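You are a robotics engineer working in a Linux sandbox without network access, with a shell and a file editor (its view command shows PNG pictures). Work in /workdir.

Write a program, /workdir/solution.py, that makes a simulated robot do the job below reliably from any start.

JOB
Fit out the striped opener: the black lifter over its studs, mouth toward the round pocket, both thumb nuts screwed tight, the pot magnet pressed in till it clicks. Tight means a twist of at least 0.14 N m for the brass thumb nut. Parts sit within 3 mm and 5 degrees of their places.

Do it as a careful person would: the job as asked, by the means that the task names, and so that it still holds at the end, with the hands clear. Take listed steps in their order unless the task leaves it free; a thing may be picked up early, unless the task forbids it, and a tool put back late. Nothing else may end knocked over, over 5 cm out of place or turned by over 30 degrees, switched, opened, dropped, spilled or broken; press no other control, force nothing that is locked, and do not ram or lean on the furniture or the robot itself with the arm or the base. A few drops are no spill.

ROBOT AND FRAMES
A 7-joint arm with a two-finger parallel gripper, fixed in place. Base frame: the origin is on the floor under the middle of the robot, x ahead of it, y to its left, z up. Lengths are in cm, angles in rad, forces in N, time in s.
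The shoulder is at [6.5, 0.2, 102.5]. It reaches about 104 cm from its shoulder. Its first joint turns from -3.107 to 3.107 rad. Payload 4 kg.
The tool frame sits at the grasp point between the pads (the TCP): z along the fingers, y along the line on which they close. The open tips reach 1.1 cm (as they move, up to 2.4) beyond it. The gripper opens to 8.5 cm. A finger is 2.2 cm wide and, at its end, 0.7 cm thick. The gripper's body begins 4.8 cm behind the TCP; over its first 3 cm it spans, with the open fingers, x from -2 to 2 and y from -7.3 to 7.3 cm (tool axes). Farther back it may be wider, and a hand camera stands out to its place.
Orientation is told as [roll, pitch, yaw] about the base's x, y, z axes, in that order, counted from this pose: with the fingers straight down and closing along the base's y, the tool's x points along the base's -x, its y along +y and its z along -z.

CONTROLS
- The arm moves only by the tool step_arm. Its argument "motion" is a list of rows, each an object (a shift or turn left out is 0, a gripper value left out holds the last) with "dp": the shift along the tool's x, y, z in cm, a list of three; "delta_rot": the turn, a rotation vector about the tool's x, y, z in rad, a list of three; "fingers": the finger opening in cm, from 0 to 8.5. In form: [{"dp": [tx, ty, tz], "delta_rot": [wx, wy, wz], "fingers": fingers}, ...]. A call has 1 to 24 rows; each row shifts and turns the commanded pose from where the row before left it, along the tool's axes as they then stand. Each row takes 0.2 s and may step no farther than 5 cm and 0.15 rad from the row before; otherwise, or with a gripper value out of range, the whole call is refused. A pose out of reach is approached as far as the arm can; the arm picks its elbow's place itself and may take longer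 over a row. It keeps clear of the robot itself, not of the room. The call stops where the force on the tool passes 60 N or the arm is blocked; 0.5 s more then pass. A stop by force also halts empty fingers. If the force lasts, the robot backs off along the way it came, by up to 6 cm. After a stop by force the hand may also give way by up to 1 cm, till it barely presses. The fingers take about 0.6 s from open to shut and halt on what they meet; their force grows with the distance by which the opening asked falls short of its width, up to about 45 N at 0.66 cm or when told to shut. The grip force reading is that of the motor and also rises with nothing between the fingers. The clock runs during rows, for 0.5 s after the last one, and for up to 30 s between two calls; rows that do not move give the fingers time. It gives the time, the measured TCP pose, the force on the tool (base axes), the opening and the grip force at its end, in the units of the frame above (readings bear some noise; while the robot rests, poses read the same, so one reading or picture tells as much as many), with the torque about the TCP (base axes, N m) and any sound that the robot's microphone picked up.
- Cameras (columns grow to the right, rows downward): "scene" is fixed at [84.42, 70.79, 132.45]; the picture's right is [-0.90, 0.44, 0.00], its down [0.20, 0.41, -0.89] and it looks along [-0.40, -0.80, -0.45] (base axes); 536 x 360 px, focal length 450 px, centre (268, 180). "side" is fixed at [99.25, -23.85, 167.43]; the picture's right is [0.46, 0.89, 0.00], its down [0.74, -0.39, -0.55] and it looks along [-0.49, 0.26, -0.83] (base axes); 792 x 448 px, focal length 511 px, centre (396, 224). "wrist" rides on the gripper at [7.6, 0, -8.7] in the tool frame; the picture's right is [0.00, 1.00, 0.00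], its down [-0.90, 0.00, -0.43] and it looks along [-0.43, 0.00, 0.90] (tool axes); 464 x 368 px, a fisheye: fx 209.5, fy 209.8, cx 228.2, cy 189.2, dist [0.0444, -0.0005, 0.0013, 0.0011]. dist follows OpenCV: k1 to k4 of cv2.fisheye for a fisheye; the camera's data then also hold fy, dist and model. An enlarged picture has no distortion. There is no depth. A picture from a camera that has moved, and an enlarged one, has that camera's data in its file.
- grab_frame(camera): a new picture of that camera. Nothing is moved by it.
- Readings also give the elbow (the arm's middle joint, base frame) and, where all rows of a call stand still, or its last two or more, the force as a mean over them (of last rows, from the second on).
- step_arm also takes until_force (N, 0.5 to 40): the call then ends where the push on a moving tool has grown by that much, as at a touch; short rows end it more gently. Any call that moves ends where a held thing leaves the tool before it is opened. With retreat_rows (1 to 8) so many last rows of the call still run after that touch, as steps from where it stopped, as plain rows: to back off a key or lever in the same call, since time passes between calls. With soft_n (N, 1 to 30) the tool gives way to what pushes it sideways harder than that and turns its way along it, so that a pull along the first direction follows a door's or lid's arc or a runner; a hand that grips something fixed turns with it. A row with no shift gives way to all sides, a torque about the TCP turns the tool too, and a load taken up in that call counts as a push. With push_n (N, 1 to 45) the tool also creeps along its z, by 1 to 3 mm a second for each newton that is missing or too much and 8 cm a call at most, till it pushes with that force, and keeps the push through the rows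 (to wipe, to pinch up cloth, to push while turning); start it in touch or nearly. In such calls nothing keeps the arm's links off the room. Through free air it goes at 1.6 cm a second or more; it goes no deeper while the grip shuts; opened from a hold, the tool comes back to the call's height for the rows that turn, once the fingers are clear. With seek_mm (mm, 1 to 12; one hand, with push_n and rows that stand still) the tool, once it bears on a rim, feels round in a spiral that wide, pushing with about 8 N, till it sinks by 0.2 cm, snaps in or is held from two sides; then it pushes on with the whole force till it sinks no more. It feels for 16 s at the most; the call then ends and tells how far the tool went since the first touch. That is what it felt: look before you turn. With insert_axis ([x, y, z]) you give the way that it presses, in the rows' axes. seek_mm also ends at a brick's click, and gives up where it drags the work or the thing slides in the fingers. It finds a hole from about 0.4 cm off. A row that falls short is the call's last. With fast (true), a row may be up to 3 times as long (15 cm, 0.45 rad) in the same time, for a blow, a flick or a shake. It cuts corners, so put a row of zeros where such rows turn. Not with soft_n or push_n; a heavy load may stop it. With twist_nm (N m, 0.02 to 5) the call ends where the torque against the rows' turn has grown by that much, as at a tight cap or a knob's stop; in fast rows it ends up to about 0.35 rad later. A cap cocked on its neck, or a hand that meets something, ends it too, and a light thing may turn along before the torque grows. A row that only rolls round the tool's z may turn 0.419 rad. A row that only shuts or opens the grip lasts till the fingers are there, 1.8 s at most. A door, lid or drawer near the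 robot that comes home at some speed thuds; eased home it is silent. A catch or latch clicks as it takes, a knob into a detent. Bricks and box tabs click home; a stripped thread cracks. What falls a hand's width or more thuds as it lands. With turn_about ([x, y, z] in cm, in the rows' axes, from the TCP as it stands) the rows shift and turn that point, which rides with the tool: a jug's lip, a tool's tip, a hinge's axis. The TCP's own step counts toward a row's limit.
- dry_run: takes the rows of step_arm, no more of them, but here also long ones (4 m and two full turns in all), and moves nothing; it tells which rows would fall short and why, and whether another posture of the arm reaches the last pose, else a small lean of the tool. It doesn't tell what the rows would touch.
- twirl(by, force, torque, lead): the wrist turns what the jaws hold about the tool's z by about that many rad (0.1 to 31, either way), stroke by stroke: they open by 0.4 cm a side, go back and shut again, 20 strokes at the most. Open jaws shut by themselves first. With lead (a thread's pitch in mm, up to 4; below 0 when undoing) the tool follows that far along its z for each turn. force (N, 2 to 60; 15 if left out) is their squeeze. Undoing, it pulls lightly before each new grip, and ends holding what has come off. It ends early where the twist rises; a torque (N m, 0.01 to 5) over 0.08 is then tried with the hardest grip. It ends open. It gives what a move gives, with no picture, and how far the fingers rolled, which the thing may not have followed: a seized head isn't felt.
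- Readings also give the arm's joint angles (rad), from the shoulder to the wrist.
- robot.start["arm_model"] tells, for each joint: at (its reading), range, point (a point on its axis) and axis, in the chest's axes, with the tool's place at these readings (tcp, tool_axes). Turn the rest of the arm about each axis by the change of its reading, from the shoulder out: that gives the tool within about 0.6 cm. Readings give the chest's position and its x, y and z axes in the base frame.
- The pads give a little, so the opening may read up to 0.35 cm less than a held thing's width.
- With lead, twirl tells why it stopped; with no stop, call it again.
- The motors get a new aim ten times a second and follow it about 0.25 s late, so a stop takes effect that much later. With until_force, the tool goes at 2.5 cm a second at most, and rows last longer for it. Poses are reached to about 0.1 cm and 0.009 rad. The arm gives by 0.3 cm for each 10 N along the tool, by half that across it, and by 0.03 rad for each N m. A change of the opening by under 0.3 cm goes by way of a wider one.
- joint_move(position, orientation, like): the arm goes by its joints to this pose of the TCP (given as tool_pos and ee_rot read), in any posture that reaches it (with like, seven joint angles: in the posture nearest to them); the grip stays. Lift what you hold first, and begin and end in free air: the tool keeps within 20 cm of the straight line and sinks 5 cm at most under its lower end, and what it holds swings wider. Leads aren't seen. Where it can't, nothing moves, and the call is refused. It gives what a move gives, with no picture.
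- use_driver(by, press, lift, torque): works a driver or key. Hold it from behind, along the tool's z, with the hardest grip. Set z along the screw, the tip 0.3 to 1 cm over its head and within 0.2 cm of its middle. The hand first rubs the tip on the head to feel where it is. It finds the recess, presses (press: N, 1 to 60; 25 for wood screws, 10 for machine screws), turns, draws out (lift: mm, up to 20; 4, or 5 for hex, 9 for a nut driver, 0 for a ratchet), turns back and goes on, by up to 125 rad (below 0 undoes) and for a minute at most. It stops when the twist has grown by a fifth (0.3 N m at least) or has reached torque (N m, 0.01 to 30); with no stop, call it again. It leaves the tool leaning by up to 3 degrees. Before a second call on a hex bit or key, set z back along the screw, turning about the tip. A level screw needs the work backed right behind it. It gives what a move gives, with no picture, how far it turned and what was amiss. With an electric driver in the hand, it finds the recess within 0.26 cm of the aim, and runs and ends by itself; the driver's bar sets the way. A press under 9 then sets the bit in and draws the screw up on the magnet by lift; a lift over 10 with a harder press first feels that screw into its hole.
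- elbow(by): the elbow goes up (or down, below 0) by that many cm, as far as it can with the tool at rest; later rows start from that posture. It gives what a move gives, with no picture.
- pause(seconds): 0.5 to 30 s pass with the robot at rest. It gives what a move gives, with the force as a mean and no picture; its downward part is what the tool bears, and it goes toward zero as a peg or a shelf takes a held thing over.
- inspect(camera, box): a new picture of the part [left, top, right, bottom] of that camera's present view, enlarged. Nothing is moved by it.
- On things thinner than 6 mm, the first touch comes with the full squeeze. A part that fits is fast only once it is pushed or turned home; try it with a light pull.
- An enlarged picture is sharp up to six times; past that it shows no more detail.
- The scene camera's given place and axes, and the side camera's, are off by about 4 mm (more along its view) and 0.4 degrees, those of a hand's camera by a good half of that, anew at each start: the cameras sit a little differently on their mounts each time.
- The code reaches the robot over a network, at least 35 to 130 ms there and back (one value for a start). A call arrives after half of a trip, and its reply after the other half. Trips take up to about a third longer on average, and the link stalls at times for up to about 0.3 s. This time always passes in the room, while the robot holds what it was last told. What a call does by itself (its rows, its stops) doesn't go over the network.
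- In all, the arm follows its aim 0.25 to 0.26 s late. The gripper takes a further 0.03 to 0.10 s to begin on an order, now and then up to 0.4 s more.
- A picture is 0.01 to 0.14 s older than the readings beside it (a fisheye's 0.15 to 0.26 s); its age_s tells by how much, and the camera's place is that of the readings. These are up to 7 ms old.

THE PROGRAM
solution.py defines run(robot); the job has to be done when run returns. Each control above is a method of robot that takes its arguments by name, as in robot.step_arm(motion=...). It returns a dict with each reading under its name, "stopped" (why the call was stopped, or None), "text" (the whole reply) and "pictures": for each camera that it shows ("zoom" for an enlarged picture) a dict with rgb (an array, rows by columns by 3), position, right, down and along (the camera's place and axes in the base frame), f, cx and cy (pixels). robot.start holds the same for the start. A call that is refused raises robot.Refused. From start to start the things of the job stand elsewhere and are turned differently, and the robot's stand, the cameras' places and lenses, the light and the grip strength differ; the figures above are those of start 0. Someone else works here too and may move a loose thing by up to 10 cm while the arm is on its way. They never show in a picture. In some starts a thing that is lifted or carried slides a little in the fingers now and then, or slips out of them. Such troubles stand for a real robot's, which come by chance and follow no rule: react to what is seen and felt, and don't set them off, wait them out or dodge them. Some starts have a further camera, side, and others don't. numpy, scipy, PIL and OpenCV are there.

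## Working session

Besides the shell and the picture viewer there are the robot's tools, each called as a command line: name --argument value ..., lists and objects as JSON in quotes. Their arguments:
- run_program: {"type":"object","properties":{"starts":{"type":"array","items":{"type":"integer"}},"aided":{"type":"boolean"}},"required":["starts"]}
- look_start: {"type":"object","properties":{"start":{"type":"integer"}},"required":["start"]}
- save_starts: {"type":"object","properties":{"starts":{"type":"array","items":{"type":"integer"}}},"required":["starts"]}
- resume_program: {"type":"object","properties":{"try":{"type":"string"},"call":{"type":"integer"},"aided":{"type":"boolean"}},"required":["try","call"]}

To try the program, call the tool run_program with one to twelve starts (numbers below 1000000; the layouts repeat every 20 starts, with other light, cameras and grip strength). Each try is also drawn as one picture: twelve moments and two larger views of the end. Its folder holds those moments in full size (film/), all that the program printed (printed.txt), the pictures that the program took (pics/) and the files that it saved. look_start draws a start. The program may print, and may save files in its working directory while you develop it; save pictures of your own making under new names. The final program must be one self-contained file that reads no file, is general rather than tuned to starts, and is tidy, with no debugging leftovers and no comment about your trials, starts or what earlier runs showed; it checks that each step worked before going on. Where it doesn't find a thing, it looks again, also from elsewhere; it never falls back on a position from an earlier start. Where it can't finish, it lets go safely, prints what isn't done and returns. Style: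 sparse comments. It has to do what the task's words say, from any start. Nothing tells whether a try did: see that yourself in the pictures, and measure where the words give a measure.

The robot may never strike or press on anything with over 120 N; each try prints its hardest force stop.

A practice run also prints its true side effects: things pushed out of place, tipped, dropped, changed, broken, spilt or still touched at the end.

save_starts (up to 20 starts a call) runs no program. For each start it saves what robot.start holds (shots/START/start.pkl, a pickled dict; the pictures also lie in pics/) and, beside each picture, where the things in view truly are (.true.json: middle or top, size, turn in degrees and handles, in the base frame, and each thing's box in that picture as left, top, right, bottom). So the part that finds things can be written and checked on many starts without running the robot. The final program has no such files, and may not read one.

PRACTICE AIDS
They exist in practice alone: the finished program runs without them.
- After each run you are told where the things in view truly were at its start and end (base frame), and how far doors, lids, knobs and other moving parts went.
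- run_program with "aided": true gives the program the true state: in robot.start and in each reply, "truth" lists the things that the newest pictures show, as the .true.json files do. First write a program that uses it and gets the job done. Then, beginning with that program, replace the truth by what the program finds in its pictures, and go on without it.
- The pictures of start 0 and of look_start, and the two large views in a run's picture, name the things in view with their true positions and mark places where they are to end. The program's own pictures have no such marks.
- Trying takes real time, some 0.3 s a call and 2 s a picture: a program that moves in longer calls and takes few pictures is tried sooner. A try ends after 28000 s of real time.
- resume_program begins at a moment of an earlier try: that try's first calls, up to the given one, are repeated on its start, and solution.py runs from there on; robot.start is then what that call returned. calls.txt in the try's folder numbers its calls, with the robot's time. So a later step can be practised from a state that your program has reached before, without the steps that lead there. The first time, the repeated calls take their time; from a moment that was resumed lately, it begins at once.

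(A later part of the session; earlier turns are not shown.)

```bash
cd /workdir && cat build.sh && ./build.sh && cmp main.py solution.py && cmp main.py main_030.py && wc -l solution.py && grep -n "open(\|pickle\|truth\|imwrite\|imread\|np.load\|np.save" solution.py; sed -n 1,420p solution.py
```

```text
#!/bin/sh
cd /workdir; cat p1_vision.py p1b_parts.py p2_arm.py p3_job.py > main.py; cat main.py "$@" > solution.py; python3 -m pyflakes main.py 2>/dev/null; python3 -c "import main"; wc -l main.py
1242 main.py
1242 solution.py
"""Fits out the striped opener: lifter over the studs, two thumb nuts, pot magnet."""
import contextlib
import functools
import itertools

import cv2
import numpy as np
from scipy.ndimage import gaussian_filter1d, maximum_filter
from scipy.spatial.transform import Rotation

PI = np.pi
UP = np.array([0., 0., 1.])
TOOL_DOWN = np.diag([-1., 1., -1.])
CAMERA = np.array([7.6, 0., -8.7])
UPPER_ARM, FOREARM, WRIST = 42.1, 31.4, 31.
FIXED = 1e-4
TIGHT = .14

# Opener's frame: origin in the middle of its top face, x toward the pocket. Lengths in cm.
OUTLINE = np.array([(14, 0), (13.95, 2), (13.7, 3.6), (13, 5.3), (11.5, 6.6), (9.5, 7.2), (7.5, 7.25), (5, 6.9),
                    (2, 6.1), (0, 5.3), (-3.6, 3.65), (-4.5, 2.9), (-9.6, 2.4), (-10.6, 2.7), (-12.1, 3.45),
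                    (-13.1, 3.2), (-13.7, 2.2), (-13.85, 0)])
OUTLINE = np.vstack([OUTLINE, OUTLINE[-2:0:-1] * [1, -1]])
STRIPES = (3.61, 4.49, 5.265)
STUDS = np.array([[3.55, 4.91, 0.], [3.55, -4.91, 0.]])
POCKET = np.array([10.5, 0., 0.])
HANG_HOLE = (-11.62, .72)
BENCH, TRACK, STUD_HEIGHT, PITCH, POCKET_DEPTH = -3.1, 14., 1.4, .1, .8
PLATE, LIP_WIDTH = .38, 3.16


def unit(v):
    return v / (np.linalg.norm(v, axis=-1, keepdims=True) + 1e-12)


def turn(vector):
    return Rotation.from_rotvec(vector).as_matrix()


def rotation_vector(R):
    return Rotation.from_matrix(R).as_rotvec()


def finger_reach(opening):
    return np.interp(opening, [0, 2.2, 3.3, 5, 8.5], [2.4, 2.39, 2.3, 2.06, 1.1])


class Pose:
    def __init__(self, p, R=np.eye(3)):
        self.p, self.R = np.array(p, float), np.array(R, float)

    @staticmethod
    def level(p, yaw):
        return Pose(p, turn(UP * yaw))

    def out(self, points):
        return np.asarray(points) @ self.R.T + self.p

    def into(self, points):
        return (np.asarray(points) - self.p) @ self.R

    def __matmul__(self, other):
        return Pose(self.out(other.p), self.R @ other.R)

    def moved(self, vector):
        return Pose(self.p + vector, self.R)

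    def inverse(self):
        return Pose(-self.p @ self.R, self.R.T)

    @property
    def yaw(self):
        return np.arctan2(self.R[1, 0], self.R[0, 0])

    @property
    def tilt(self):
        return np.arccos(np.clip(self.R[2, 2], -1, 1))


def gap(a, b):
    return np.hypot(*(a.p - b.p)[:2])


class View:
    """A picture of the hand camera. mount holds the shift and turn of the camera from its given place."""

    def __init__(self, picture, tool, opening, mount, gamma=1.):
        self.data, self.tool, self.opening, self.mount = picture, tool, opening, mount
        self.rgb = cv2.GaussianBlur(np.float32(255 * (np.asarray(picture['rgb']) / 255) ** gamma), (0, 0), .7)

    @property
    def camera(self):
        d, R = self.data, self.tool.R
        axes = np.array([d['right'], d['down'], d['along']], float).T
        return Pose(d['position'] + R @ self.mount[:3], turn(R @ self.mount[3:]) @ axes)

    def project(self, points):
        d, q = self.data, self.camera.into(points)
        if d.get('model') == 'fisheye':
            r = np.hypot(q[..., 0], q[..., 1]) + 1e-9
            angle = np.arctan2(r, q[..., 2])
            scale = angle * np.polyval([*d['dist'][::-1], 1], angle ** 2) / r
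        else:
            scale = 1 / np.maximum(q[..., 2], 1e-3)
        return q[..., :2] * scale[..., None] * [d['f'], d.get('fy', d['f'])] + [d['cx'] - .5, d['cy'] - .5]

    def sample(self, points):
        """Colours at a two-dimensional array of points, and whether they lie in the picture."""
        uv = np.clip(self.project(points), -9, 9999).astype(np.float32)
        inside = np.all((uv >= 0) & (uv <= np.array(self.rgb.shape[1::-1]) - 1), -1)
        return cv2.remap(self.rgb, uv[..., 0], uv[..., 1], cv2.INTER_LINEAR, borderMode=cv2.BORDER_REPLICATE), inside

    def behind_fingers(self, points):
        ray = self.tool.into(points) - CAMERA
        tip, hidden = finger_reach(self.opening), np.zeros(ray.shape[:-1], bool)
        for back in (0, .4, .8, 1.3, 2, 2.8, 3.7, 4.7, 6):
            t = (tip - back - CAMERA[2]) / np.maximum(ray[..., 2], .1)
            x, y = CAMERA[0] + t * ray[..., 0], abs(t * ray[..., 1]) - self.opening / 2
            hidden |= (t < 1) & (abs(x) < 1.2 + .05 * back) & (y > 0) & (y < .85 + .35 * back)
        return hidden


def grid(pose, xs, ys, z=0.):
    x, y = np.meshgrid(xs, ys, indexing='ij')
    return pose.out(np.stack([x, y, np.full_like(x, z)], -1))


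def grey(rgb):
    return rgb @ np.float32([.3, .5, .2])


def correlate(image, template, mask):
    """Normalised correlation with a template that counts only where mask is set."""
    mask = mask.astype(np.float32) / mask.sum()
    centred = template - (template * mask).sum()
    mean, square, product = (cv2.filter2D(a, -1, k.astype(np.float32), borderType=cv2.BORDER_REPLICATE)
                             for a, k in ((image, mask), (image * image, mask), (image, mask * centred)))
    return product / np.sqrt((np.maximum(square - mean ** 2, 0) + .01) * (mask * centred ** 2).sum())


def draw(polygons, yaw, pixel, reach):
    """Top view of (polygon, value) pairs, rows along x."""
    n = 2 * int(reach / pixel) + 1
    image = np.zeros((4 * n, 4 * n), np.float32)
    for polygon, value in polygons:
        xy = np.asarray(polygon, float) @ turn(UP * yaw)[:2, :2].T
        cv2.fillPoly(image, [np.int32(np.round(xy[:, ::-1] * 4 / pixel + 2 * n - .5))], value)
    return cv2.resize(image, (n, n), interpolation=cv2.INTER_AREA)


def box(x0, x1, y0, y1):
    return np.array([(x0, y0), (x1, y0), (x1, y1), (x0, y1)], float)


def disc(x, y, radius, n=24):
    a = np.arange(n) * 2 * PI / n
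    return np.stack([x + radius * np.cos(a), y + radius * np.sin(a)], 1)


# An edge is a row of: point, tangent, direction toward its brighter side (zero where that isn't known).
def line(a, b, n, bright=(0, 0, 0)):
    a, b = np.array(a, float), np.array(b, float)
    return np.hstack([np.linspace(a, b, n), np.tile(unit(b - a), (n, 1)), np.tile(bright, (n, 1))])


def circle(centre, radius, n, bright_outside=False):
    radial = np.c_[disc(0, 0, 1, n), np.zeros(n)]
    return np.hstack([centre + radius * radial, np.cross(UP, radial), radial * bright_outside])


def opener_edges(eye):
    edges = [circle([HANG_HOLE[0], 0, 0], HANG_HOLE[1], 60, True), circle(POCKET, 1.265, 40, True)]
    for side in (1, -1):
        for y, first, sign in zip(STRIPES, (-2.5, -.8, 1.3), (-1, 1, -1)):
            edges.append(line([first, side * y, 0], [12.2, side * y, 0], 30, [0, side * sign, 0]))
    return np.vstack(edges)


def find_edges(view, model, pose, width, smooth=.025):
    """Model edges with the direction across them, and the offset and strength of the picture's edge there."""
    eye = view.camera.p
    edges = model(pose.into(eye))
    points, tangent, bright = pose.out(edges[:, :3]), edges[:, 3:6] @ pose.R.T, edges[:, 6:] @ pose.R.T
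    across = unit(np.cross(tangent, points - eye))
    sign = np.sign(np.sum(across * bright, 1))
    step = max(width / 25, .008)
    offsets = np.arange(-int(width / step) - 6, int(width / step) + 7) * step
    rgb, inside = view.sample(points[:, None] + offsets[:, None] * across[:, None])
    sigma = max(smooth / step, 1.)
    slope = gaussian_filter1d(rgb, sigma, axis=1, order=1) * sigma * 2.5
    level = gaussian_filter1d(grey(rgb), 4 * sigma, axis=1) + 25
    tint = slope - grey(slope)[..., None] * rgb / (grey(rgb)[..., None] + 5)
    free = np.sqrt(grey(slope) ** 2 + 2 * np.sum(tint ** 2, -1))
    strength = np.where(sign[:, None] == 0, free, sign[:, None] * grey(slope))
    peak = np.zeros(strength.shape, bool)
    peak[:, 5:-5] = (strength[:, 5:-5] >= strength[:, 4:-6]) & (strength[:, 5:-5] > strength[:, 6:-4])
    merit = np.where(peak, np.tanh(strength / level / .3) * np.exp(-.7 * (offsets / width) ** 2), 0)
    rows, best = np.arange(len(points)), np.clip(merit.argmax(1), 1, len(offsets) - 2)
    a, b, c = (strength[rows, best + k] for k in (-1, 0, 1))
    offset = offsets[best] + step * np.clip(.5 * (a - c) / np.minimum(a - 2 * b + c, -1e-6), -.5, .5)
    weight = np.tanh(np.maximum(b, 0) / level[rows, best] / .15) * (merit[rows, best] > 0)
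    keep = inside.all(1) & ~view.behind_fingers(points)
    return points[keep], across[keep], offset[keep], weight[keep]


def fit(views, model, pose, spread, widths, axes=np.eye(3), calibrate=False):
    """Pose that lays the model on the pictures' edges, and how well each of its edges is found there (0 to 1).

    spread: how far the pose may be from the given one, along and about the axes.
    With calibrate, the camera's mount is corrected as well."""
    mount, moved = views[0].mount, np.zeros(6)
    prior = np.r_[1 / np.square(spread), 1 / np.square([.3] * 3 + [.006] * 3) if calibrate else [1e12] * 6]
    for width in widths:
        rows, offsets, weights = [], [], []
        for view in views:
            points, across, offset, weight = find_edges(view, model, pose, width, max(.025, width / 8))
            lever = np.cross(points - view.camera.p, across)
            rows.append(np.hstack([across @ axes, np.cross(points - pose.p, across) @ axes,
                                   -across @ view.tool.R, -lever @ view.tool.R]))
            offsets.append(offset)
            weights.append(weight)
        J, offset, weight = np.vstack(rows), np.concatenate(offsets), np.concatenate(weights)
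        if len(offset) < 20:
            return pose, np.zeros(20)
        change, drift = np.zeros(12), np.r_[moved, mount * calibrate]
        for scale in np.geomspace(width, max(width / 6, .02), 5):
            w = weight / (1 + ((offset - J @ change) / scale) ** 2) ** 2 / .05 ** 2
            change = np.linalg.solve(J.T @ (J * w[:, None]) + np.diag(prior), J.T @ (w * offset) - prior * drift)
        pose = Pose(pose.p + axes @ change[:3], turn(axes @ change[3:6]) @ pose.R)
        moved += change[:6]
        if calibrate:
            mount += change[6:]
    return pose, weight * np.exp(-.5 * ((offset - J @ change) / .04) ** 2)


def spot_opener(view):
    """Poses at which the picture shows something like the opener's pattern, over all turns and a range of heights."""
    eye, pixel = view.camera.p, .5
    pattern = [(box(-2.5, -1.4, -3.3, 3.3), -.3), (disc(HANG_HOLE[0], 0, HANG_HOLE[1]), -1)]
    for s in (1, -1):
        pattern += [(box(-4, 14, s * STRIPES[0], s * STRIPES[1]), -1), (box(-1, 14, s * STRIPES[2], s * 8), -1)]
    yaws = np.radians(np.arange(0, 360, 5))
    templates = [(cv2.GaussianBlur(draw(pattern, y, pixel, 15), (0, 0), .6), draw([(OUTLINE, 1)], y, pixel, 15) > .9)
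                 for y in yaws]
    hits = []
    for drop in np.geomspace(24, 54, 15):
        span = np.arange(-.9 * drop, .9 * drop, pixel)
        points = grid(Pose(eye), span, span, -drop)
        rgb, inside = view.sample(points)
        shows = inside & (cv2.dilate(np.uint8(view.behind_fingers(points)), np.ones((5, 5))) == 0)
        image = np.log(grey(rgb) + 20)
        image = cv2.GaussianBlur(np.where(shows, image, np.percentile(image[shows], 80)).astype(np.float32), (0, 0), .6)
        lit = cv2.blur(np.float32(shows & (grey(rgb) > 70)), (21, 21)) > .5
        match = np.array([correlate(image, template, mask) * lit for template, mask in templates])
        k, i, j = np.unravel_index(match.argmax(), match.shape)
        if match[k, i, j] > .5:
            hits.append(Pose.level(points[i, j], yaws[k]))
    return hits


def rounded(x0, x1, y, radius):
    ring = disc(0, 0, radius, 16)
    return np.vstack([ring + [cx, cy] for cx in (x0 + radius, x1 - radius) for cy in (radius - y, y - radius)])


def prism(*levels):
    """Corners of a convex body from (outline, height) pairs."""
    hulls = [(cv2.convexHull(np.float32(outline))[:, 0], z) for outline, z in levels]
    return np.vstack([np.c_[hull, np.full(len(hull), z)] for hull, z in hulls])


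def drum(*profile):
    return prism(*[(disc(0, 0, radius, 32), z) for radius, z in profile])


def silhouette(pieces, eye, spacing, dark=False):
    """Edges along the outline of convex pieces as seen from eye."""
    along = unit(-eye)
    side = unit(np.cross(along, np.eye(3)[np.argmin(abs(along))]))
    plane = np.array([side, np.cross(along, side)]).T

    def flat(points):
        return np.float32((points - eye) @ plane / ((points - eye) @ along)[:, None] * np.linalg.norm(eye))

    rims = [piece[cv2.convexHull(flat(piece), returnPoints=False)[:, 0]] for piece in pieces]
    groups = []
    for rim in rims:
        ends = np.vstack([rim, rim[:1]])
        run = np.r_[0, np.cumsum(np.linalg.norm(np.diff(flat(ends), axis=0), axis=1))]
        at = np.arange(spacing / 2, run[-1], spacing)
        points = np.stack([np.interp(at, run, column) for column in ends.T], 1)
        tangent = unit(np.diff(ends, axis=0))[np.searchsorted(run, at) - 1]
        across = unit(np.cross(tangent, points - eye))
        outward = across * np.sign(np.sum(across * (points - rim.mean(0)), 1))[:, None]
        edges = np.hstack([points, tangent, dark * outward])
        for outline in (flat(other) for other in rims if other is not rim):
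            edges = edges[np.array([cv2.pointPolygonTest(outline, (float(u), float(v)), True) < -.08
                                    for u, v in flat(edges[:, :3])], bool)]
        groups.append(edges)
    return np.vstack(groups)


def near_rim(eye, radius, z):
    """The part of an end's rim that lies inside the outline."""
    rim = circle([0, 0, z], radius, 30)
    return rim[rim[:, :2] @ eye[:2] > .3 * radius * np.linalg.norm(eye)]


def nut_edges(eye):
    edges, up = [silhouette(NUT.pieces, eye, .16)], unit(eye)[2]
    if up > .3:
        edges += [near_rim(eye, 1.05, .8), circle([0, 0, .85], .3, 24, True)]
    if up < -.3:
        edges += [near_rim(eye, 1.05, -.43), circle([0, 0, -.85], .37, 20), silhouette(NUT.pieces[1:], eye, .16)]
    return np.vstack(edges)


def magnet_edges(eye):
    edges, up = [silhouette(MAGNET.pieces, eye, .16)], unit(eye)[2]
    if up > .15:
        edges.append(circle([0, 0, .62], 1.015, 40, True))
    if up < -.3:
        edges.append(near_rim(eye, 1.19, -.6))
    return np.vstack(edges)


def lifter_edges(eye):
    edges = [silhouette(LIFTER.pieces, eye, .3, dark=True)]
    for y in STUDS[:, 1] if abs(unit(eye)[2]) > .6 else ():
        hole = circle([0, y, 0], .33, 20, True) * np.repeat([1, 1, -1], 3)
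        wall_shows = np.sum(hole[:, 6:] * (eye - hole[:, :3]), 1) > 0
        hole[:, 2] = PLATE * (wall_shows != (eye[2] > 0)) - 1.1
        edges.append(hole)
    return np.vstack(edges)


def site_edges(eye):
    """The opener's edges and those of its studs."""
    edges = [opener_edges(eye)]
    for foot in STUDS:
        stud = np.vstack([silhouette([drum((.28, .3), (.28, 1.32), (.21, 1.4))], eye - foot, .08),
                          circle(UP * STUD_HEIGHT, .21, 16)])
        edges.append(stud[stud[:, 2] > .5] + np.r_[foot, np.zeros(6)])
    return np.vstack(edges)


def chroma(rgb):
    log = np.log(rgb + 12)
    return log[..., 0] - log[..., 1], log[..., 1] - log[..., 2]


def warmth(views, point):
    """How much redder than blue the pictures are about the point."""
    span = np.linspace(-.7, .7, 7)
    return np.median([sum(chroma(view.sample(grid(Pose(point, view.camera.R), span, span))[0])) for view in views])


def brass_colour(rgb):
    red, yellow = chroma(rgb)
    return np.clip((yellow - .8 * red - .15) / .35, 0, 1)


def steel_colour(rgb):
    return np.clip(1.3 - np.hypot(*chroma(rgb)) / .3, .2, 1)


def black_colour(rgb):
    return steel_colour(rgb) * np.clip((150 - grey(rgb)) / 60, 0, 1)


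class Part:
    """Origin in the middle of the piece that is gripped, z up when it stands as it is to be fitted.

    twins are the half turns that leave its outline nearly the same."""

    def __init__(self, edges, colour, pieces, width):
        self.edges, self.colour, self.pieces, self.width = edges, colour, pieces, width
        self.corners = np.vstack(pieces)
        self.body = np.vstack([self.corners * [k, k, 1] for k in (1, .75, .5, .25)])
        self.radius = np.linalg.norm(self.corners, axis=1).max()
        self.round = self.radius < 2
        pivot = Pose(UP * (0 if self.round else PLATE / 2 - 1.1))
        self.twins = [pivot @ Pose([0, 0, 0], turn(PI * axis)) @ pivot.inverse()
                      for axis in np.eye(3)[:1 if self.round else 3]]

    def rest_height(self, R):
        return -(self.corners @ R[2]).min()

    def attitudes(self, tipped):
        """Ways in which it may lie: upright, and with tipped also the others."""
        ways = ([(0, 1), (PI, 1), (PI / 2, 16), (.94, 12), (PI - .7, 8)] if self.round else
                [(0, 72), (PI, 72), (-PI / 2, 72)])
        return [turn(UP * 2 * PI * k / n) @ turn([0, tilt, 0])
                for tilt, n in (ways if tipped else ways[:1]) for k in range(n)]


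NUT = Part(nut_edges, brass_colour,
           [drum((1.03, -.45), (1.08, -.39), (1.08, .78), (1.03, .85)),
            drum((.72, -.85), (.78, -.79), (.78, -.45))], 2.15)
MAGNET = Part(magnet_edges, steel_colour, [drum((1.11, -.6), (1.23, -.48), (1.23, .53), (1.16, .6))], 2.45)
LIFTER = Part(lifter_edges, black_colour,
              [prism(*[(rounded(-1.405, 1.405, 6.11, .72), z) for z in (-1.1, PLATE - 1.1)]),
               prism(*[(rounded(-1.55 + k, 1.55 - k, 1.87 - k, .42 - k), z)
                       for k, z in ((.15, -1.1), (0, -.3), (0, .8), (.25, 1.1))]),
               prism(*[(box(1.3, 3.35, -LIP_WIDTH / 2, LIP_WIDTH / 2), z) for z in (-1.1, PLATE - 1.1)]),
               prism(*[(box(2.9, 3.3, -1.17, 1.17), z) for z in (-1., -.3)])], 3.8)


class Bench:
    """Height map of the jig, the opener and the given (part, pose) pairs. Tools lie behind the track."""
    PIXEL, CORNER, SHAPE = .1, np.array([-70., -30.]), (1250, 800)
    HOLLOWS = [(box(-70, 34, TRACK - .95, TRACK + .95), BENCH - 1), (disc(*POCKET[:2], 1.3), -POCKET_DEPTH)]
    BODIES = [(box(-16.4, 16.5, -8.9, 8.9), -1.9), (OUTLINE, 0.), (box(-20, 45, 21.5, 50), 12.)]
    for s in (1, -1):
        BODIES += [(box(-2.3, 11.4, s * 7.2, s * 8.6), -.3), (box(s * 13.5, s * 15.4, -2.5, 2.5), -.3),
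                   (disc(-7.4, s * 3.05, .6), -.3), (disc(*STUDS[0, :2] * [1, s], .35), STUD_HEIGHT)]

    def __init__(self, opener, things=()):
        self.opener, self.maps = opener, {0: np.full(self.SHAPE, BENCH, np.float32)}
        pieces = [opener.into(pose.out(piece)) for part, pose in things for piece in part.pieces]
```

```bash
cd /workdir && sed -n 420,830p solution.py
```

```text
        pieces = [opener.into(pose.out(piece)) for part, pose in things for piece in part.pieces]
        for outline, top in sorted(self.BODIES, key=lambda body: body[1]) + self.HOLLOWS:
            cv2.fillPoly(self.maps[0], [self.cells(outline)[:, ::-1]], float(top))
        for piece in pieces:
            layer = np.full(self.SHAPE, -9, np.float32)
            cv2.fillPoly(layer, [cv2.convexHull(self.cells(piece)[:, ::-1].copy())], float(piece[:, 2].max()))
            self.maps[0] = np.maximum(self.maps[0], layer)

    def cells(self, points):
        return np.int32(np.clip(np.round((points[..., :2] - self.CORNER) / self.PIXEL), 0, np.subtract(self.SHAPE, 1)))

    def height(self, points, margin=0.):
        """Height of the highest thing within margin of each point; of the lowest where margin is below 0."""
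        n = int(round(margin / self.PIXEL))
        if n not in self.maps:
            kernel = cv2.getStructuringElement(cv2.MORPH_ELLIPSE, (2 * abs(n) + 1,) * 2)
            self.maps[n] = (cv2.dilate if n > 0 else cv2.erode)(self.maps[0], kernel)
        cell = self.cells(self.opener.into(points))
        return self.maps[n][cell[..., 0], cell[..., 1]] + self.opener.p[2]

    def misfit(self, part, pose):
        """How far the part would be sunk into things at that pose, or hang in the air."""
        corners, body = pose.out(part.corners), pose.out(part.body)
        return max((self.height(corners, -.4) - corners[:, 2]).max(), (body[:, 2] - self.height(body, .3)).min(), 0)

    def doubt(self, part, pose):
        """What a find's score loses where the dark track may pass for the lifter on its back."""
        return .2 * (part is LIFTER and abs(pose.R[2, 2]) < .8 and abs(self.opener.into(pose.p)[1] - TRACK) < 2.5)

    def rested(self, part, pose):
        """The pose, leaned and lowered till the part lies as low as it can."""
        angles = np.linspace(-.48, .48, 17)
        rotations = turn(grid(Pose([0, 0, 0]), angles, angles).reshape(-1, 3)) @ pose.R
        body = part.body @ np.swapaxes(rotations, 1, 2) + pose.p
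        lift = (self.height(body) - body[..., 2]).max(1)
        return Pose(pose.p + UP * lift.min(), rotations[lift.argmin()])

    def crowding(self, points):
        """Above 10 where the points would run into something, 0 where they are well clear."""
        return sum(weight * np.clip((self.height(points, margin) + .1 - points[:, 2]).max() / .3, 0, 1)
                   for margin, weight in ((0, 20), (.2, 3), (.4, 1.5), (.7, .5)))


def edge_maps(rgb, longest):
    """For 16 directions: how clearly the picture changes that way, and how clearly it brightens.

    Lines along the bench that are longer than longest pixels don't count."""
    layers = [np.log(grey(rgb) + 25), *chroma(rgb)]
    slopes = np.array([np.gradient(cv2.GaussianBlur(layer, (0, 0), .8)) for layer in layers])
    signed, free = [], []
    for k, angle in enumerate(np.arange(16) * PI / 8):
        along = slopes[:, 0] * np.cos(angle) + slopes[:, 1] * np.sin(angle)
        aside = abs(slopes[:, 1] * np.cos(angle) - slopes[:, 0] * np.sin(angle))
        bar = np.ones((longest, 1) if 2 <= k % 8 <= 6 else (1, longest))
        for maps, strength in ((signed, along[0] - .7 * aside[0]), (free, (abs(along) - .7 * aside).max(0))):
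            edge = cv2.dilate(np.float32(np.tanh(np.maximum(strength, 0) / .06)), np.ones((2, 2)))
            maps.append(edge - .8 * cv2.morphologyEx(edge, cv2.MORPH_OPEN, bar))
    return np.array([free, signed])


def spot(view, bench, part, area, tipped=False):
    """(score, pose) for what looks like the part within area (x0, x1, y0, y1 in the opener's frame)."""
    opener, found = bench.opener, []
    pixel = .1 if part.round else .2
    pad = int(part.radius / pixel) + 2
    for level, limits in ((BENCH, (-50, 35, -14, 23)), (-1.9, (-17, 17, -9.5, 9.5)), (0., (-16, 16, -9, 9))):
        low, high = np.maximum(area[::2], limits[::2]), np.minimum(area[1::2], limits[1::2])
        if (high - low).min() < .3:
            continue
        xs, ys = (np.arange(a - pad * pixel, b + pad * pixel, pixel) for a, b in zip(low, high))
        inner, last_z = np.s_[pad:len(xs) - pad, pad:len(ys) - pad], None
        for R in part.attitudes(tipped):
            edges = part.edges(R.T @ UP * 60)
            offsets, centre_z = edges[:, :3] @ R.T, level + part.rest_height(R)
            z = round(centre_z + np.median(offsets[:, 2]), 1)
            if last_z is None or abs(z - last_z) > .25:
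                points, last_z = grid(opener, xs, ys, z), z
                rgb, inside = view.sample(points)
                shows = np.float32(inside & ~view.behind_fingers(points))
                maps, colour = edge_maps(rgb, 2 * pad + 15) * shows, np.float32(part.colour(rgb) * shows)
                ground = np.clip(bench.height(points[inner]) - opener.p[2], BENCH, 0)
                borne = cv2.dilate(np.uint8(abs(ground - level) < .5), np.ones((pad, pad))) > 0
                borne &= ground < level + (.5 if part.round else 2)
            across = np.where(edges[:, 6:].any(1, keepdims=True), edges[:, 6:] @ R.T, np.cross(edges[:, 3:6] @ R.T, UP))
            bins = np.round(np.arctan2(across[:, 1], across[:, 0]) * 8 / PI).astype(int) % 16
            cells = np.round(offsets[:, :2] / pixel).astype(int) + pad
            rows, columns = ground.shape
            shape = sum(maps[int(signed), b, i:i + rows, j:j + columns]
                        for signed, b, (i, j) in zip(edges[:, 6:].any(1), bins, cells)) / len(cells)
            inward = pad + np.round((cells[::4] - pad) * .6).astype(int)
            tone = sum(colour[i:i + rows, j:j + columns] for i, j in inward) / len(inward)
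            score = shape * np.sqrt(tone) * borne
            for i, j in np.argwhere((score > .25) & (score == maximum_filter(score, 15))):
                found.append((float(score[i, j]), opener @ Pose([xs[i + pad], ys[j + pad], centre_z], R)))
    return sorted(found, key=lambda hit: -hit[0])


def distinct(hits, apart):
    """The best hit of each place."""
    kept = []
    for hit in sorted(hits, key=lambda hit: -hit[0]):
        if all(gap(hit[1], other[1]) > apart for other in kept):
            kept.append(hit)
    return kept


def guesses(bench, part, hits):
    """Poses to start a fit from: lying flat, and tipped or leaning on something."""
    if part.round:
        middle = hits[0].p
        flat = [Pose([*middle[:2], bench.height(middle, margin) + part.rest_height(R)], R)
                for R in part.attitudes(True)[:2] for margin in (0, .9)]
        uneven = bench.height(middle, -.5) < bench.height(middle, 1.5) - .5
        return flat, [pose.moved(UP * z) for pose in hits[:30] for z in ((0, -.7, .7) if uneven else (0,))]
    ways = [[pose for pose in hits if round(pose.R[2, 2]) == up][:2] for up in (1, 0, -1)]
    flat = [pose @ Pose.level([0, 0, 0], yaw) for poses in ways for pose in poses for yaw in (0, PI)]
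    tipped = [pose @ Pose([0, 0, .4], turn(lean)) for pose in flat[::2]
              for lean in ([.2, 0, 0], [-.2, 0, 0], [0, .35, 0], [0, -.35, 0])]
    return flat, tipped + [bench.rested(part, pose @ Pose([x, y, 0]))
                           for pose in flat[::2] for x in (-.5, .5) for y in np.linspace(-1.8, 1.8, 7)]


def evidence(match):
    return np.sum(match - .35)


def best_fit(views, bench, part, starts):
    """The pose that explains the most edges, from any of these starts, and the share of edges found."""
    def refine(poses, widths):
        fits = [fit(views, part.edges, pose, [.5] * 3 + [.3] * 3, widths) for pose in poses]
        fits = [(pose, match - .5 * max(bench.misfit(part, pose) - .25, 0)) for pose, match in fits]
        return sorted(fits, key=lambda result: -evidence(result[1]))

    poses = [pose for pose, _ in refine(starts, (.5, .3, .2, .12))[:5]]
    poses += [pose @ twin for pose in poses for twin in part.twins]
    pose, match = refine(poses, (.3, .2, .12, .08))[0]
    return pose, match.mean()


def hand(p, yaw, pitch=0.):
    """Tool pose; a positive pitch points the fingers toward the camera's side."""
    return Pose(p, turn(UP * yaw) @ TOOL_DOWN @ turn([0, pitch, 0]))


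def azimuth(p):
    return np.arctan2(p[1], p[0])


def lean(pose):
    """Rotation vector that tips a hand from straight down to where this one points."""
    return unit(np.cross(pose.R[:, 2], UP)) * (PI - pose.tilt)


def swing(pose):
    """Turn of the hand from the yaw at which its camera is on the side away from the robot."""
    y = turn(-lean(pose)) @ pose.R[:, 1]
    return (np.arctan2(-y[0], y[1]) - azimuth(pose.p)) % (2 * PI) - PI


def heading(pose):
    """Yaw of the hand, counted so that the last joint never winds up."""
    return azimuth(pose.p) - PI + swing(pose)


def with_camera_at(p, yaw, pitch):
    return hand(p, yaw, pitch) @ Pose(-CAMERA)


@functools.lru_cache(None)
def hand_points(opening):
    """Points on the fingers, the gripper's body, the wrist and the camera, in the tool frame."""
    def slab(x0, x1, y0, y1, z, nx, ny):
        return grid(Pose([0, 0, 0]), np.linspace(x0, x1, nx), np.linspace(y0, y1, ny), z).reshape(-1, 3)

    slabs = [slab(-half, half, s * opening / 2, s * (opening / 2 + thick), finger_reach(opening) - back, 6, 3)
             for back, half, thick in ((0, 1.1, .7), (.6, 1.1, .7), (1.2, 1.1, .9), (2, 1.1, 1.3), (3, 1.1, 1.7),
                                       (4, 1.3, 2.2), (5.5, 1.6, 3.5)) for s in (1, -1)]
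    slabs += [slab(-2, 2, -7.3, 7.3, -4.8, 3, 9), slab(-4.4, 4.4, -7.3, 7.3, -7.8, 3, 9)]
    slabs += [slab(-4.7, 4.7, -4.7, 4.7, z, 3, 5) for z in (-12, -16, -21, -26, -31)]
    return np.vstack(slabs + [slab(5.5, 10, -2.3, 2.3, z, 4, 4) for z in (-6.8, -11)])


def between(a, b, step, angle_step=.12):
    """Poses from a to b, on a way that is straight for the wrist as well as for the fingers."""
    start, end = (np.r_[pose.p, lean(pose), heading(pose)] for pose in (a, b))
    shift, tip, sweep = (np.linalg.norm(change) for change in np.split(end - start, (3, 6)))
    n = int(max(shift / step, (tip + sweep) / angle_step)) + 1
    return [Pose(s[:3], turn(s[3:6]) @ hand(s[:3], s[6]).R) for s in np.linspace(start, end, n + 1)[1:]]


class Setback(Exception):
    """The step in hand has to begin again; near is where its part was last."""

    def __init__(self, reason, near=None):
        super().__init__(reason)
        self.near = near


class Arm:
    """Keeps the measured pose (tool) and the commanded one (aim)."""

    def __init__(self, robot):
        self.robot, self.mount = robot, np.zeros(6)
        self.take(robot.start, True)
        picture = robot.start['pictures']['wrist']
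        self.lens = View(picture, self.tool, self.width, self.mount)
        washed_out = np.mean(np.min(picture['rgb'], 2) > 250)
        self.gamma = np.interp(washed_out, [.15, .45], [1, 2.6])
        self.shoulder = np.add(robot.start['chest position'], robot.start['arm_model']['point'][1])

    def take(self, reply, resync=False):
        self.reply, self.width = reply, reply['width']
        self.tool = Pose(reply['tool_pos'], Rotation.from_euler('xyz', reply['ee_rot']).as_matrix() @ TOOL_DOWN)
        self.cut_short = bool(reply['stopped']) or 'out of reach' in reply['text']
        if resync or self.cut_short:
            self.aim = self.tool
        return reply

    def overreach(self, pose):
        return max(np.linalg.norm(pose.out([0, 0, -WRIST]) - self.shoulder) - 72., 0.)

    def within_reach(self, pose):
        return pose.moved(-1.2 * self.overreach(pose) * unit(pose.p * [1, 1, 0]))

    def strain(self, pose):
        """Above 10 where the arm can't take the pose, small where it is at ease."""
        span = pose.out([0, 0, -WRIST]) - self.shoulder
        length = np.linalg.norm(span)
        droop = np.arccos(np.clip((length ** 2 + FOREARM ** 2 - UPPER_ARM ** 2) / (2 * length * FOREARM), -1, 1))
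        forearm = turn(droop * unit(np.cross(UP, span))) @ unit(span)
        bent = np.arccos(np.clip(forearm @ pose.R[:, 2], -1, 1)) - 1.95
        wound = abs(swing(pose)) - 2.4 + max(pose.R[2, 0], 0) * 1.15
        reach = (length < 30) + min(self.overreach(pose), 2)
        return 20 * reach + 100 * max(bent, wound, 0) + .1 * abs(swing(pose))

    def rows(self, poses, step):
        rows, last = [], self.aim
        for pose in poses:
            for new in between(last, pose, step):
                rows.append({'dp': last.into(new.p).tolist(), 'delta_rot': rotation_vector(last.R.T @ new.R).tolist()})
                last = new
        return rows

    def move(self, *poses, step=3., fingers=None, still=0, **options):
        """Goes through the poses; tells whether it got to the last."""
        rows = self.rows(poses, step) + [{}] * still
        if fingers is not None:
            rows[0] = dict(rows[0], fingers=float(fingers))
        self.aim = poses[-1] if poses else self.aim
        for first in range(0, len(rows), 24):
            self.take(self.robot.step_arm(motion=rows[first:first + 24], **options))
            if self.cut_short:
                return False
        return True

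    def shift(self, vector, **options):
        return self.move(self.aim.moved(vector), **options)

    def travel(self, pose, height, **options):
        """Up to the height, across, and down to the pose."""
        way = [pose]
        if np.hypot(*(pose.p - self.aim.p)[:2]) > 1 or np.linalg.norm(pose.R - self.aim.R) > .1:
            ends = [Pose([*end.p[:2], max(height, end.p[2])], end.R) for end in (self.aim, pose)]
            way = [end for end, low in zip(ends, (self.aim, pose)) if end.p[2] > low.p[2] + .1] + way
        arrived = self.move(*way, **options)
        self.aim = Pose(self.tool.p, self.aim.R)
        return arrived

    def settle(self, pose, tolerance=.04):
        """Trims the aim till the measured pose is the one wanted."""
        self.move(pose, step=1., still=1)
        for _ in range(6):
            error, twist = pose.p - self.tool.p, rotation_vector(pose.R @ self.tool.R.T)
            if np.linalg.norm(self.reply['ft_force']) > 6:
                raise Setback('something is in the way of the hand', pose.p)
            if self.cut_short or np.linalg.norm(error * [1, 1, .4]) < tolerance and np.linalg.norm(twist) < .008:
                break
            self.move(Pose(self.aim.p + .6 * error, turn(.6 * twist) @ self.aim.R))
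        if np.linalg.norm(pose.p - self.tool.p) > .35 or np.linalg.norm(pose.R - self.tool.R) > .07:
            raise Setback('the hand does not get to its place', pose.p)

    def grip(self, opening):
        self.take(self.robot.step_arm(motion=[{'fingers': float(opening)}]))

    def twist(self):
        """Torque on the resting tool about the upright."""
        return np.mean([self.take(self.robot.pause(seconds=.5))['torque'][2] for _ in range(4)])

    def unwind(self):
        """Rolls the hand till the last joint is in the middle of its range."""
        roll = self.reply['joint angles'][6]
        n = int(abs(roll) / .2) + 1
        self.take(self.robot.step_arm(motion=[{'delta_rot': [0, 0, roll / n]}] * n + [{}]), True)

    def unfold(self, pose):
        """Goes by the joints into the posture with the elbow up."""
        angles = Rotation.from_matrix(pose.R @ TOOL_DOWN).as_euler('xyz')
        self.take(self.robot.joint_move(position=pose.p.tolist(), orientation=angles.tolist(),
                                        like=[azimuth(pose.p), .5, 0, 1.3, 0, 1.1, 0]), True)

    def look(self, target, radius):
        """An enlarged picture of what lies within radius of target."""
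        lens = self.lens
        point, size = lens.tool.out(self.tool.into(target)), np.array(lens.rgb.shape[1::-1])
        half = np.clip(lens.data['f'] * np.arctan(radius / np.linalg.norm(point - lens.camera.p)), 39, 150)
        centre = np.clip(lens.project(point), half, size - half)
        frame = [int(round(v)) for v in (*(centre - half), *(centre + half))]
        picture = self.robot.inspect(camera='wrist', box=frame)['pictures']['zoom']
        return View(picture, self.tool, self.width, self.mount, self.gamma)


class Job:
    LEANS = (-PI / 6, PI / 3)
    # Camera offset from the opener, yaw in half turns, pitch.
    SIDES = (((4, 0, 26), -1, .1), ((0, 0, 22), -1, .45), ((0, 12, 24), -.5, -.2),
             ((0, -3, 24), -.5, .3), ((-6, 0, 22), -1, .2), ((0, -10, 24), -1.5, -.1))
    # Places in the opener's frame from which the whole bench is seen.
    SWEEPS = (((24, 2), (-3, 2), (-30, 2)), ((12, 8), (-15, 8), (-40, 8)), ((28, -2), (9, -2), (-10, -2), (-29, -2)))

    def __init__(self, robot):
        self.robot, self.arm = robot, Arm(robot)
        self.opener = self.wood = self.held = self.in_hand = None
        self.fitted, self.loose, self.failures = [], [], []

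    @property
    def clear_height(self):
        return self.opener.p[2] + 6.2

    def bench(self, loose=True):
        return Bench(self.opener, self.fitted + (self.loose if loose else []))

    def view_from(self, pose, target, radius):
        self.arm.travel(self.arm.within_reach(pose), self.clear_height, step=4., fingers=8.5, still=2)
        return self.arm.look(target, radius)

    # Finding things

    def find_opener(self):
        """Finds the opener, and calibrates the hand camera on it from several sides."""
        arm, spread = self.arm, [1, 1, 2, FIXED, FIXED, .1]
        for x, y in ((52, 7), (52, 22), (52, -15), (42, 5), (62, 5)):
            arm.unfold(with_camera_at([x, y, 122], -PI, .25))
            arm.move(arm.aim, fingers=8.5, still=2)
            view = arm.look([x, y, 86], 32)
            fits = [fit([view], opener_edges, guess, spread, (.6, .6, .4, .3)) for guess in spot_opener(view)]
            fits = [(pose, match) for pose, match in fits if match.mean() > .15]
            if fits:
                self.opener = max(fits, key=lambda result: result[1].sum())[0]
                top = self.opener.p
                views = [self.view_from(with_camera_at(top + offset, yaw * PI, pitch), top, 15)
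                         for offset, yaw, pitch in self.SIDES]
                self.opener, match = fit(views, opener_edges, self.opener, spread, (.6, .5, .4, .3, .2, .1, .1),
                                         calibrate=True)
                if match.mean() > .5:
                    self.wood = warmth(views, self.opener.out(POCKET))
                    return
                arm.shift(UP * 8)
            self.opener, arm.mount[:] = None, 0
        raise Setback('the opener was not found')

    def may_be(self, part, pose, views):
        """Rules out what has the wrong colour, and what is fitted already."""
        if any(kind is part and gap(pose, other) < 1.5 for kind, other in self.fitted):
            return False
        if part is NUT:
            return warmth(views, pose.p) > self.wood + .2
        mirrors = 1.9 < pose.tilt < 2.8
        limit = self.wood + .3 if mirrors else max(self.wood - .08, .25 * (self.arm.gamma - 1))
        return part is LIFTER or warmth(views, pose.p) < limit

    def failed_at(self, pose):
        """Tool poses of the tries that have come to nothing at this place."""
        return [tool for place, tool in self.failures if gap(pose, place) < 1.5]

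    def rank(self, part, score, pose):
        """A nut on the jig goes first, as it may lie in the way; places where grips have failed go last."""
        on_jig = part is NUT and score > .45 and pose.p[2] > self.opener.p[2] - 1.5
        return score + .4 * on_jig - .05 * len(self.failed_at(pose))

    def overlook(self, part, x, y, height, reach):
        """Looks down from a place in the opener's frame, notes the loose things there and returns hits for the part."""
        eye = self.opener.out([x, y, BENCH + height])
        view = self.view_from(with_camera_at(eye, azimuth(eye) / 2 - PI, .07), eye - UP * height, .65 * height)
        area, bench = (x - reach, x + reach, y - reach, y + reach), self.bench(False)
        self.loose = [(kind, pose) for kind, pose in self.loose
                      if abs(self.opener.into(pose.p)[:2] - [x, y]).max() > reach - 3]
        wanted = []
        for kind, count, clearly in ((LIFTER, 1, .5), (NUT, 2, .7), (MAGNET, 1, .75)):
            if sum(other is kind for other, _ in self.fitted) < count:
                hits = [(score - bench.doubt(kind, pose) - .1 * (pose.tilt > .1)
                         - .3 * min(bench.misfit(kind, pose), .6), pose)
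                        for score, pose in spot(view, bench, kind, area, kind is part)[:300]]
                hits = [hit for hit in distinct(hits, kind.radius) if self.may_be(kind, hit[1], [view])]
                self.loose += [(kind, pose) for score, pose in hits[:count] if score > clearly]
                wanted = hits if kind is part else wanted
        return distinct([(self.rank(part, *hit), hit[1]) for hit in wanted], part.radius)

    def measure(self, part, guess):
        """The part's pose from close pictures, or None if it isn't there. Begins above it."""
        bench, size = self.bench(False), part.radius + 2.5
        views = [self.arm.look(guess.p, size)]
        x, y, _ = self.opener.into(guess.p)
        hits = [pose for _, pose in spot(views[0], bench, part, (x - 1.6, x + 1.6, y - 1.6, y + 1.6), True)]
        if not hits:
            return None
        middle = hits[0].p
        flat, tipped = guesses(bench, part, hits)
        for side in (0., 1.3, -1.3):
            above = hand([*middle[:2], self.clear_height], azimuth(middle) - PI + side)
            views.append(self.view_from(above @ Pose([3, 0, 0]), middle, size))
            if side == 0:
```

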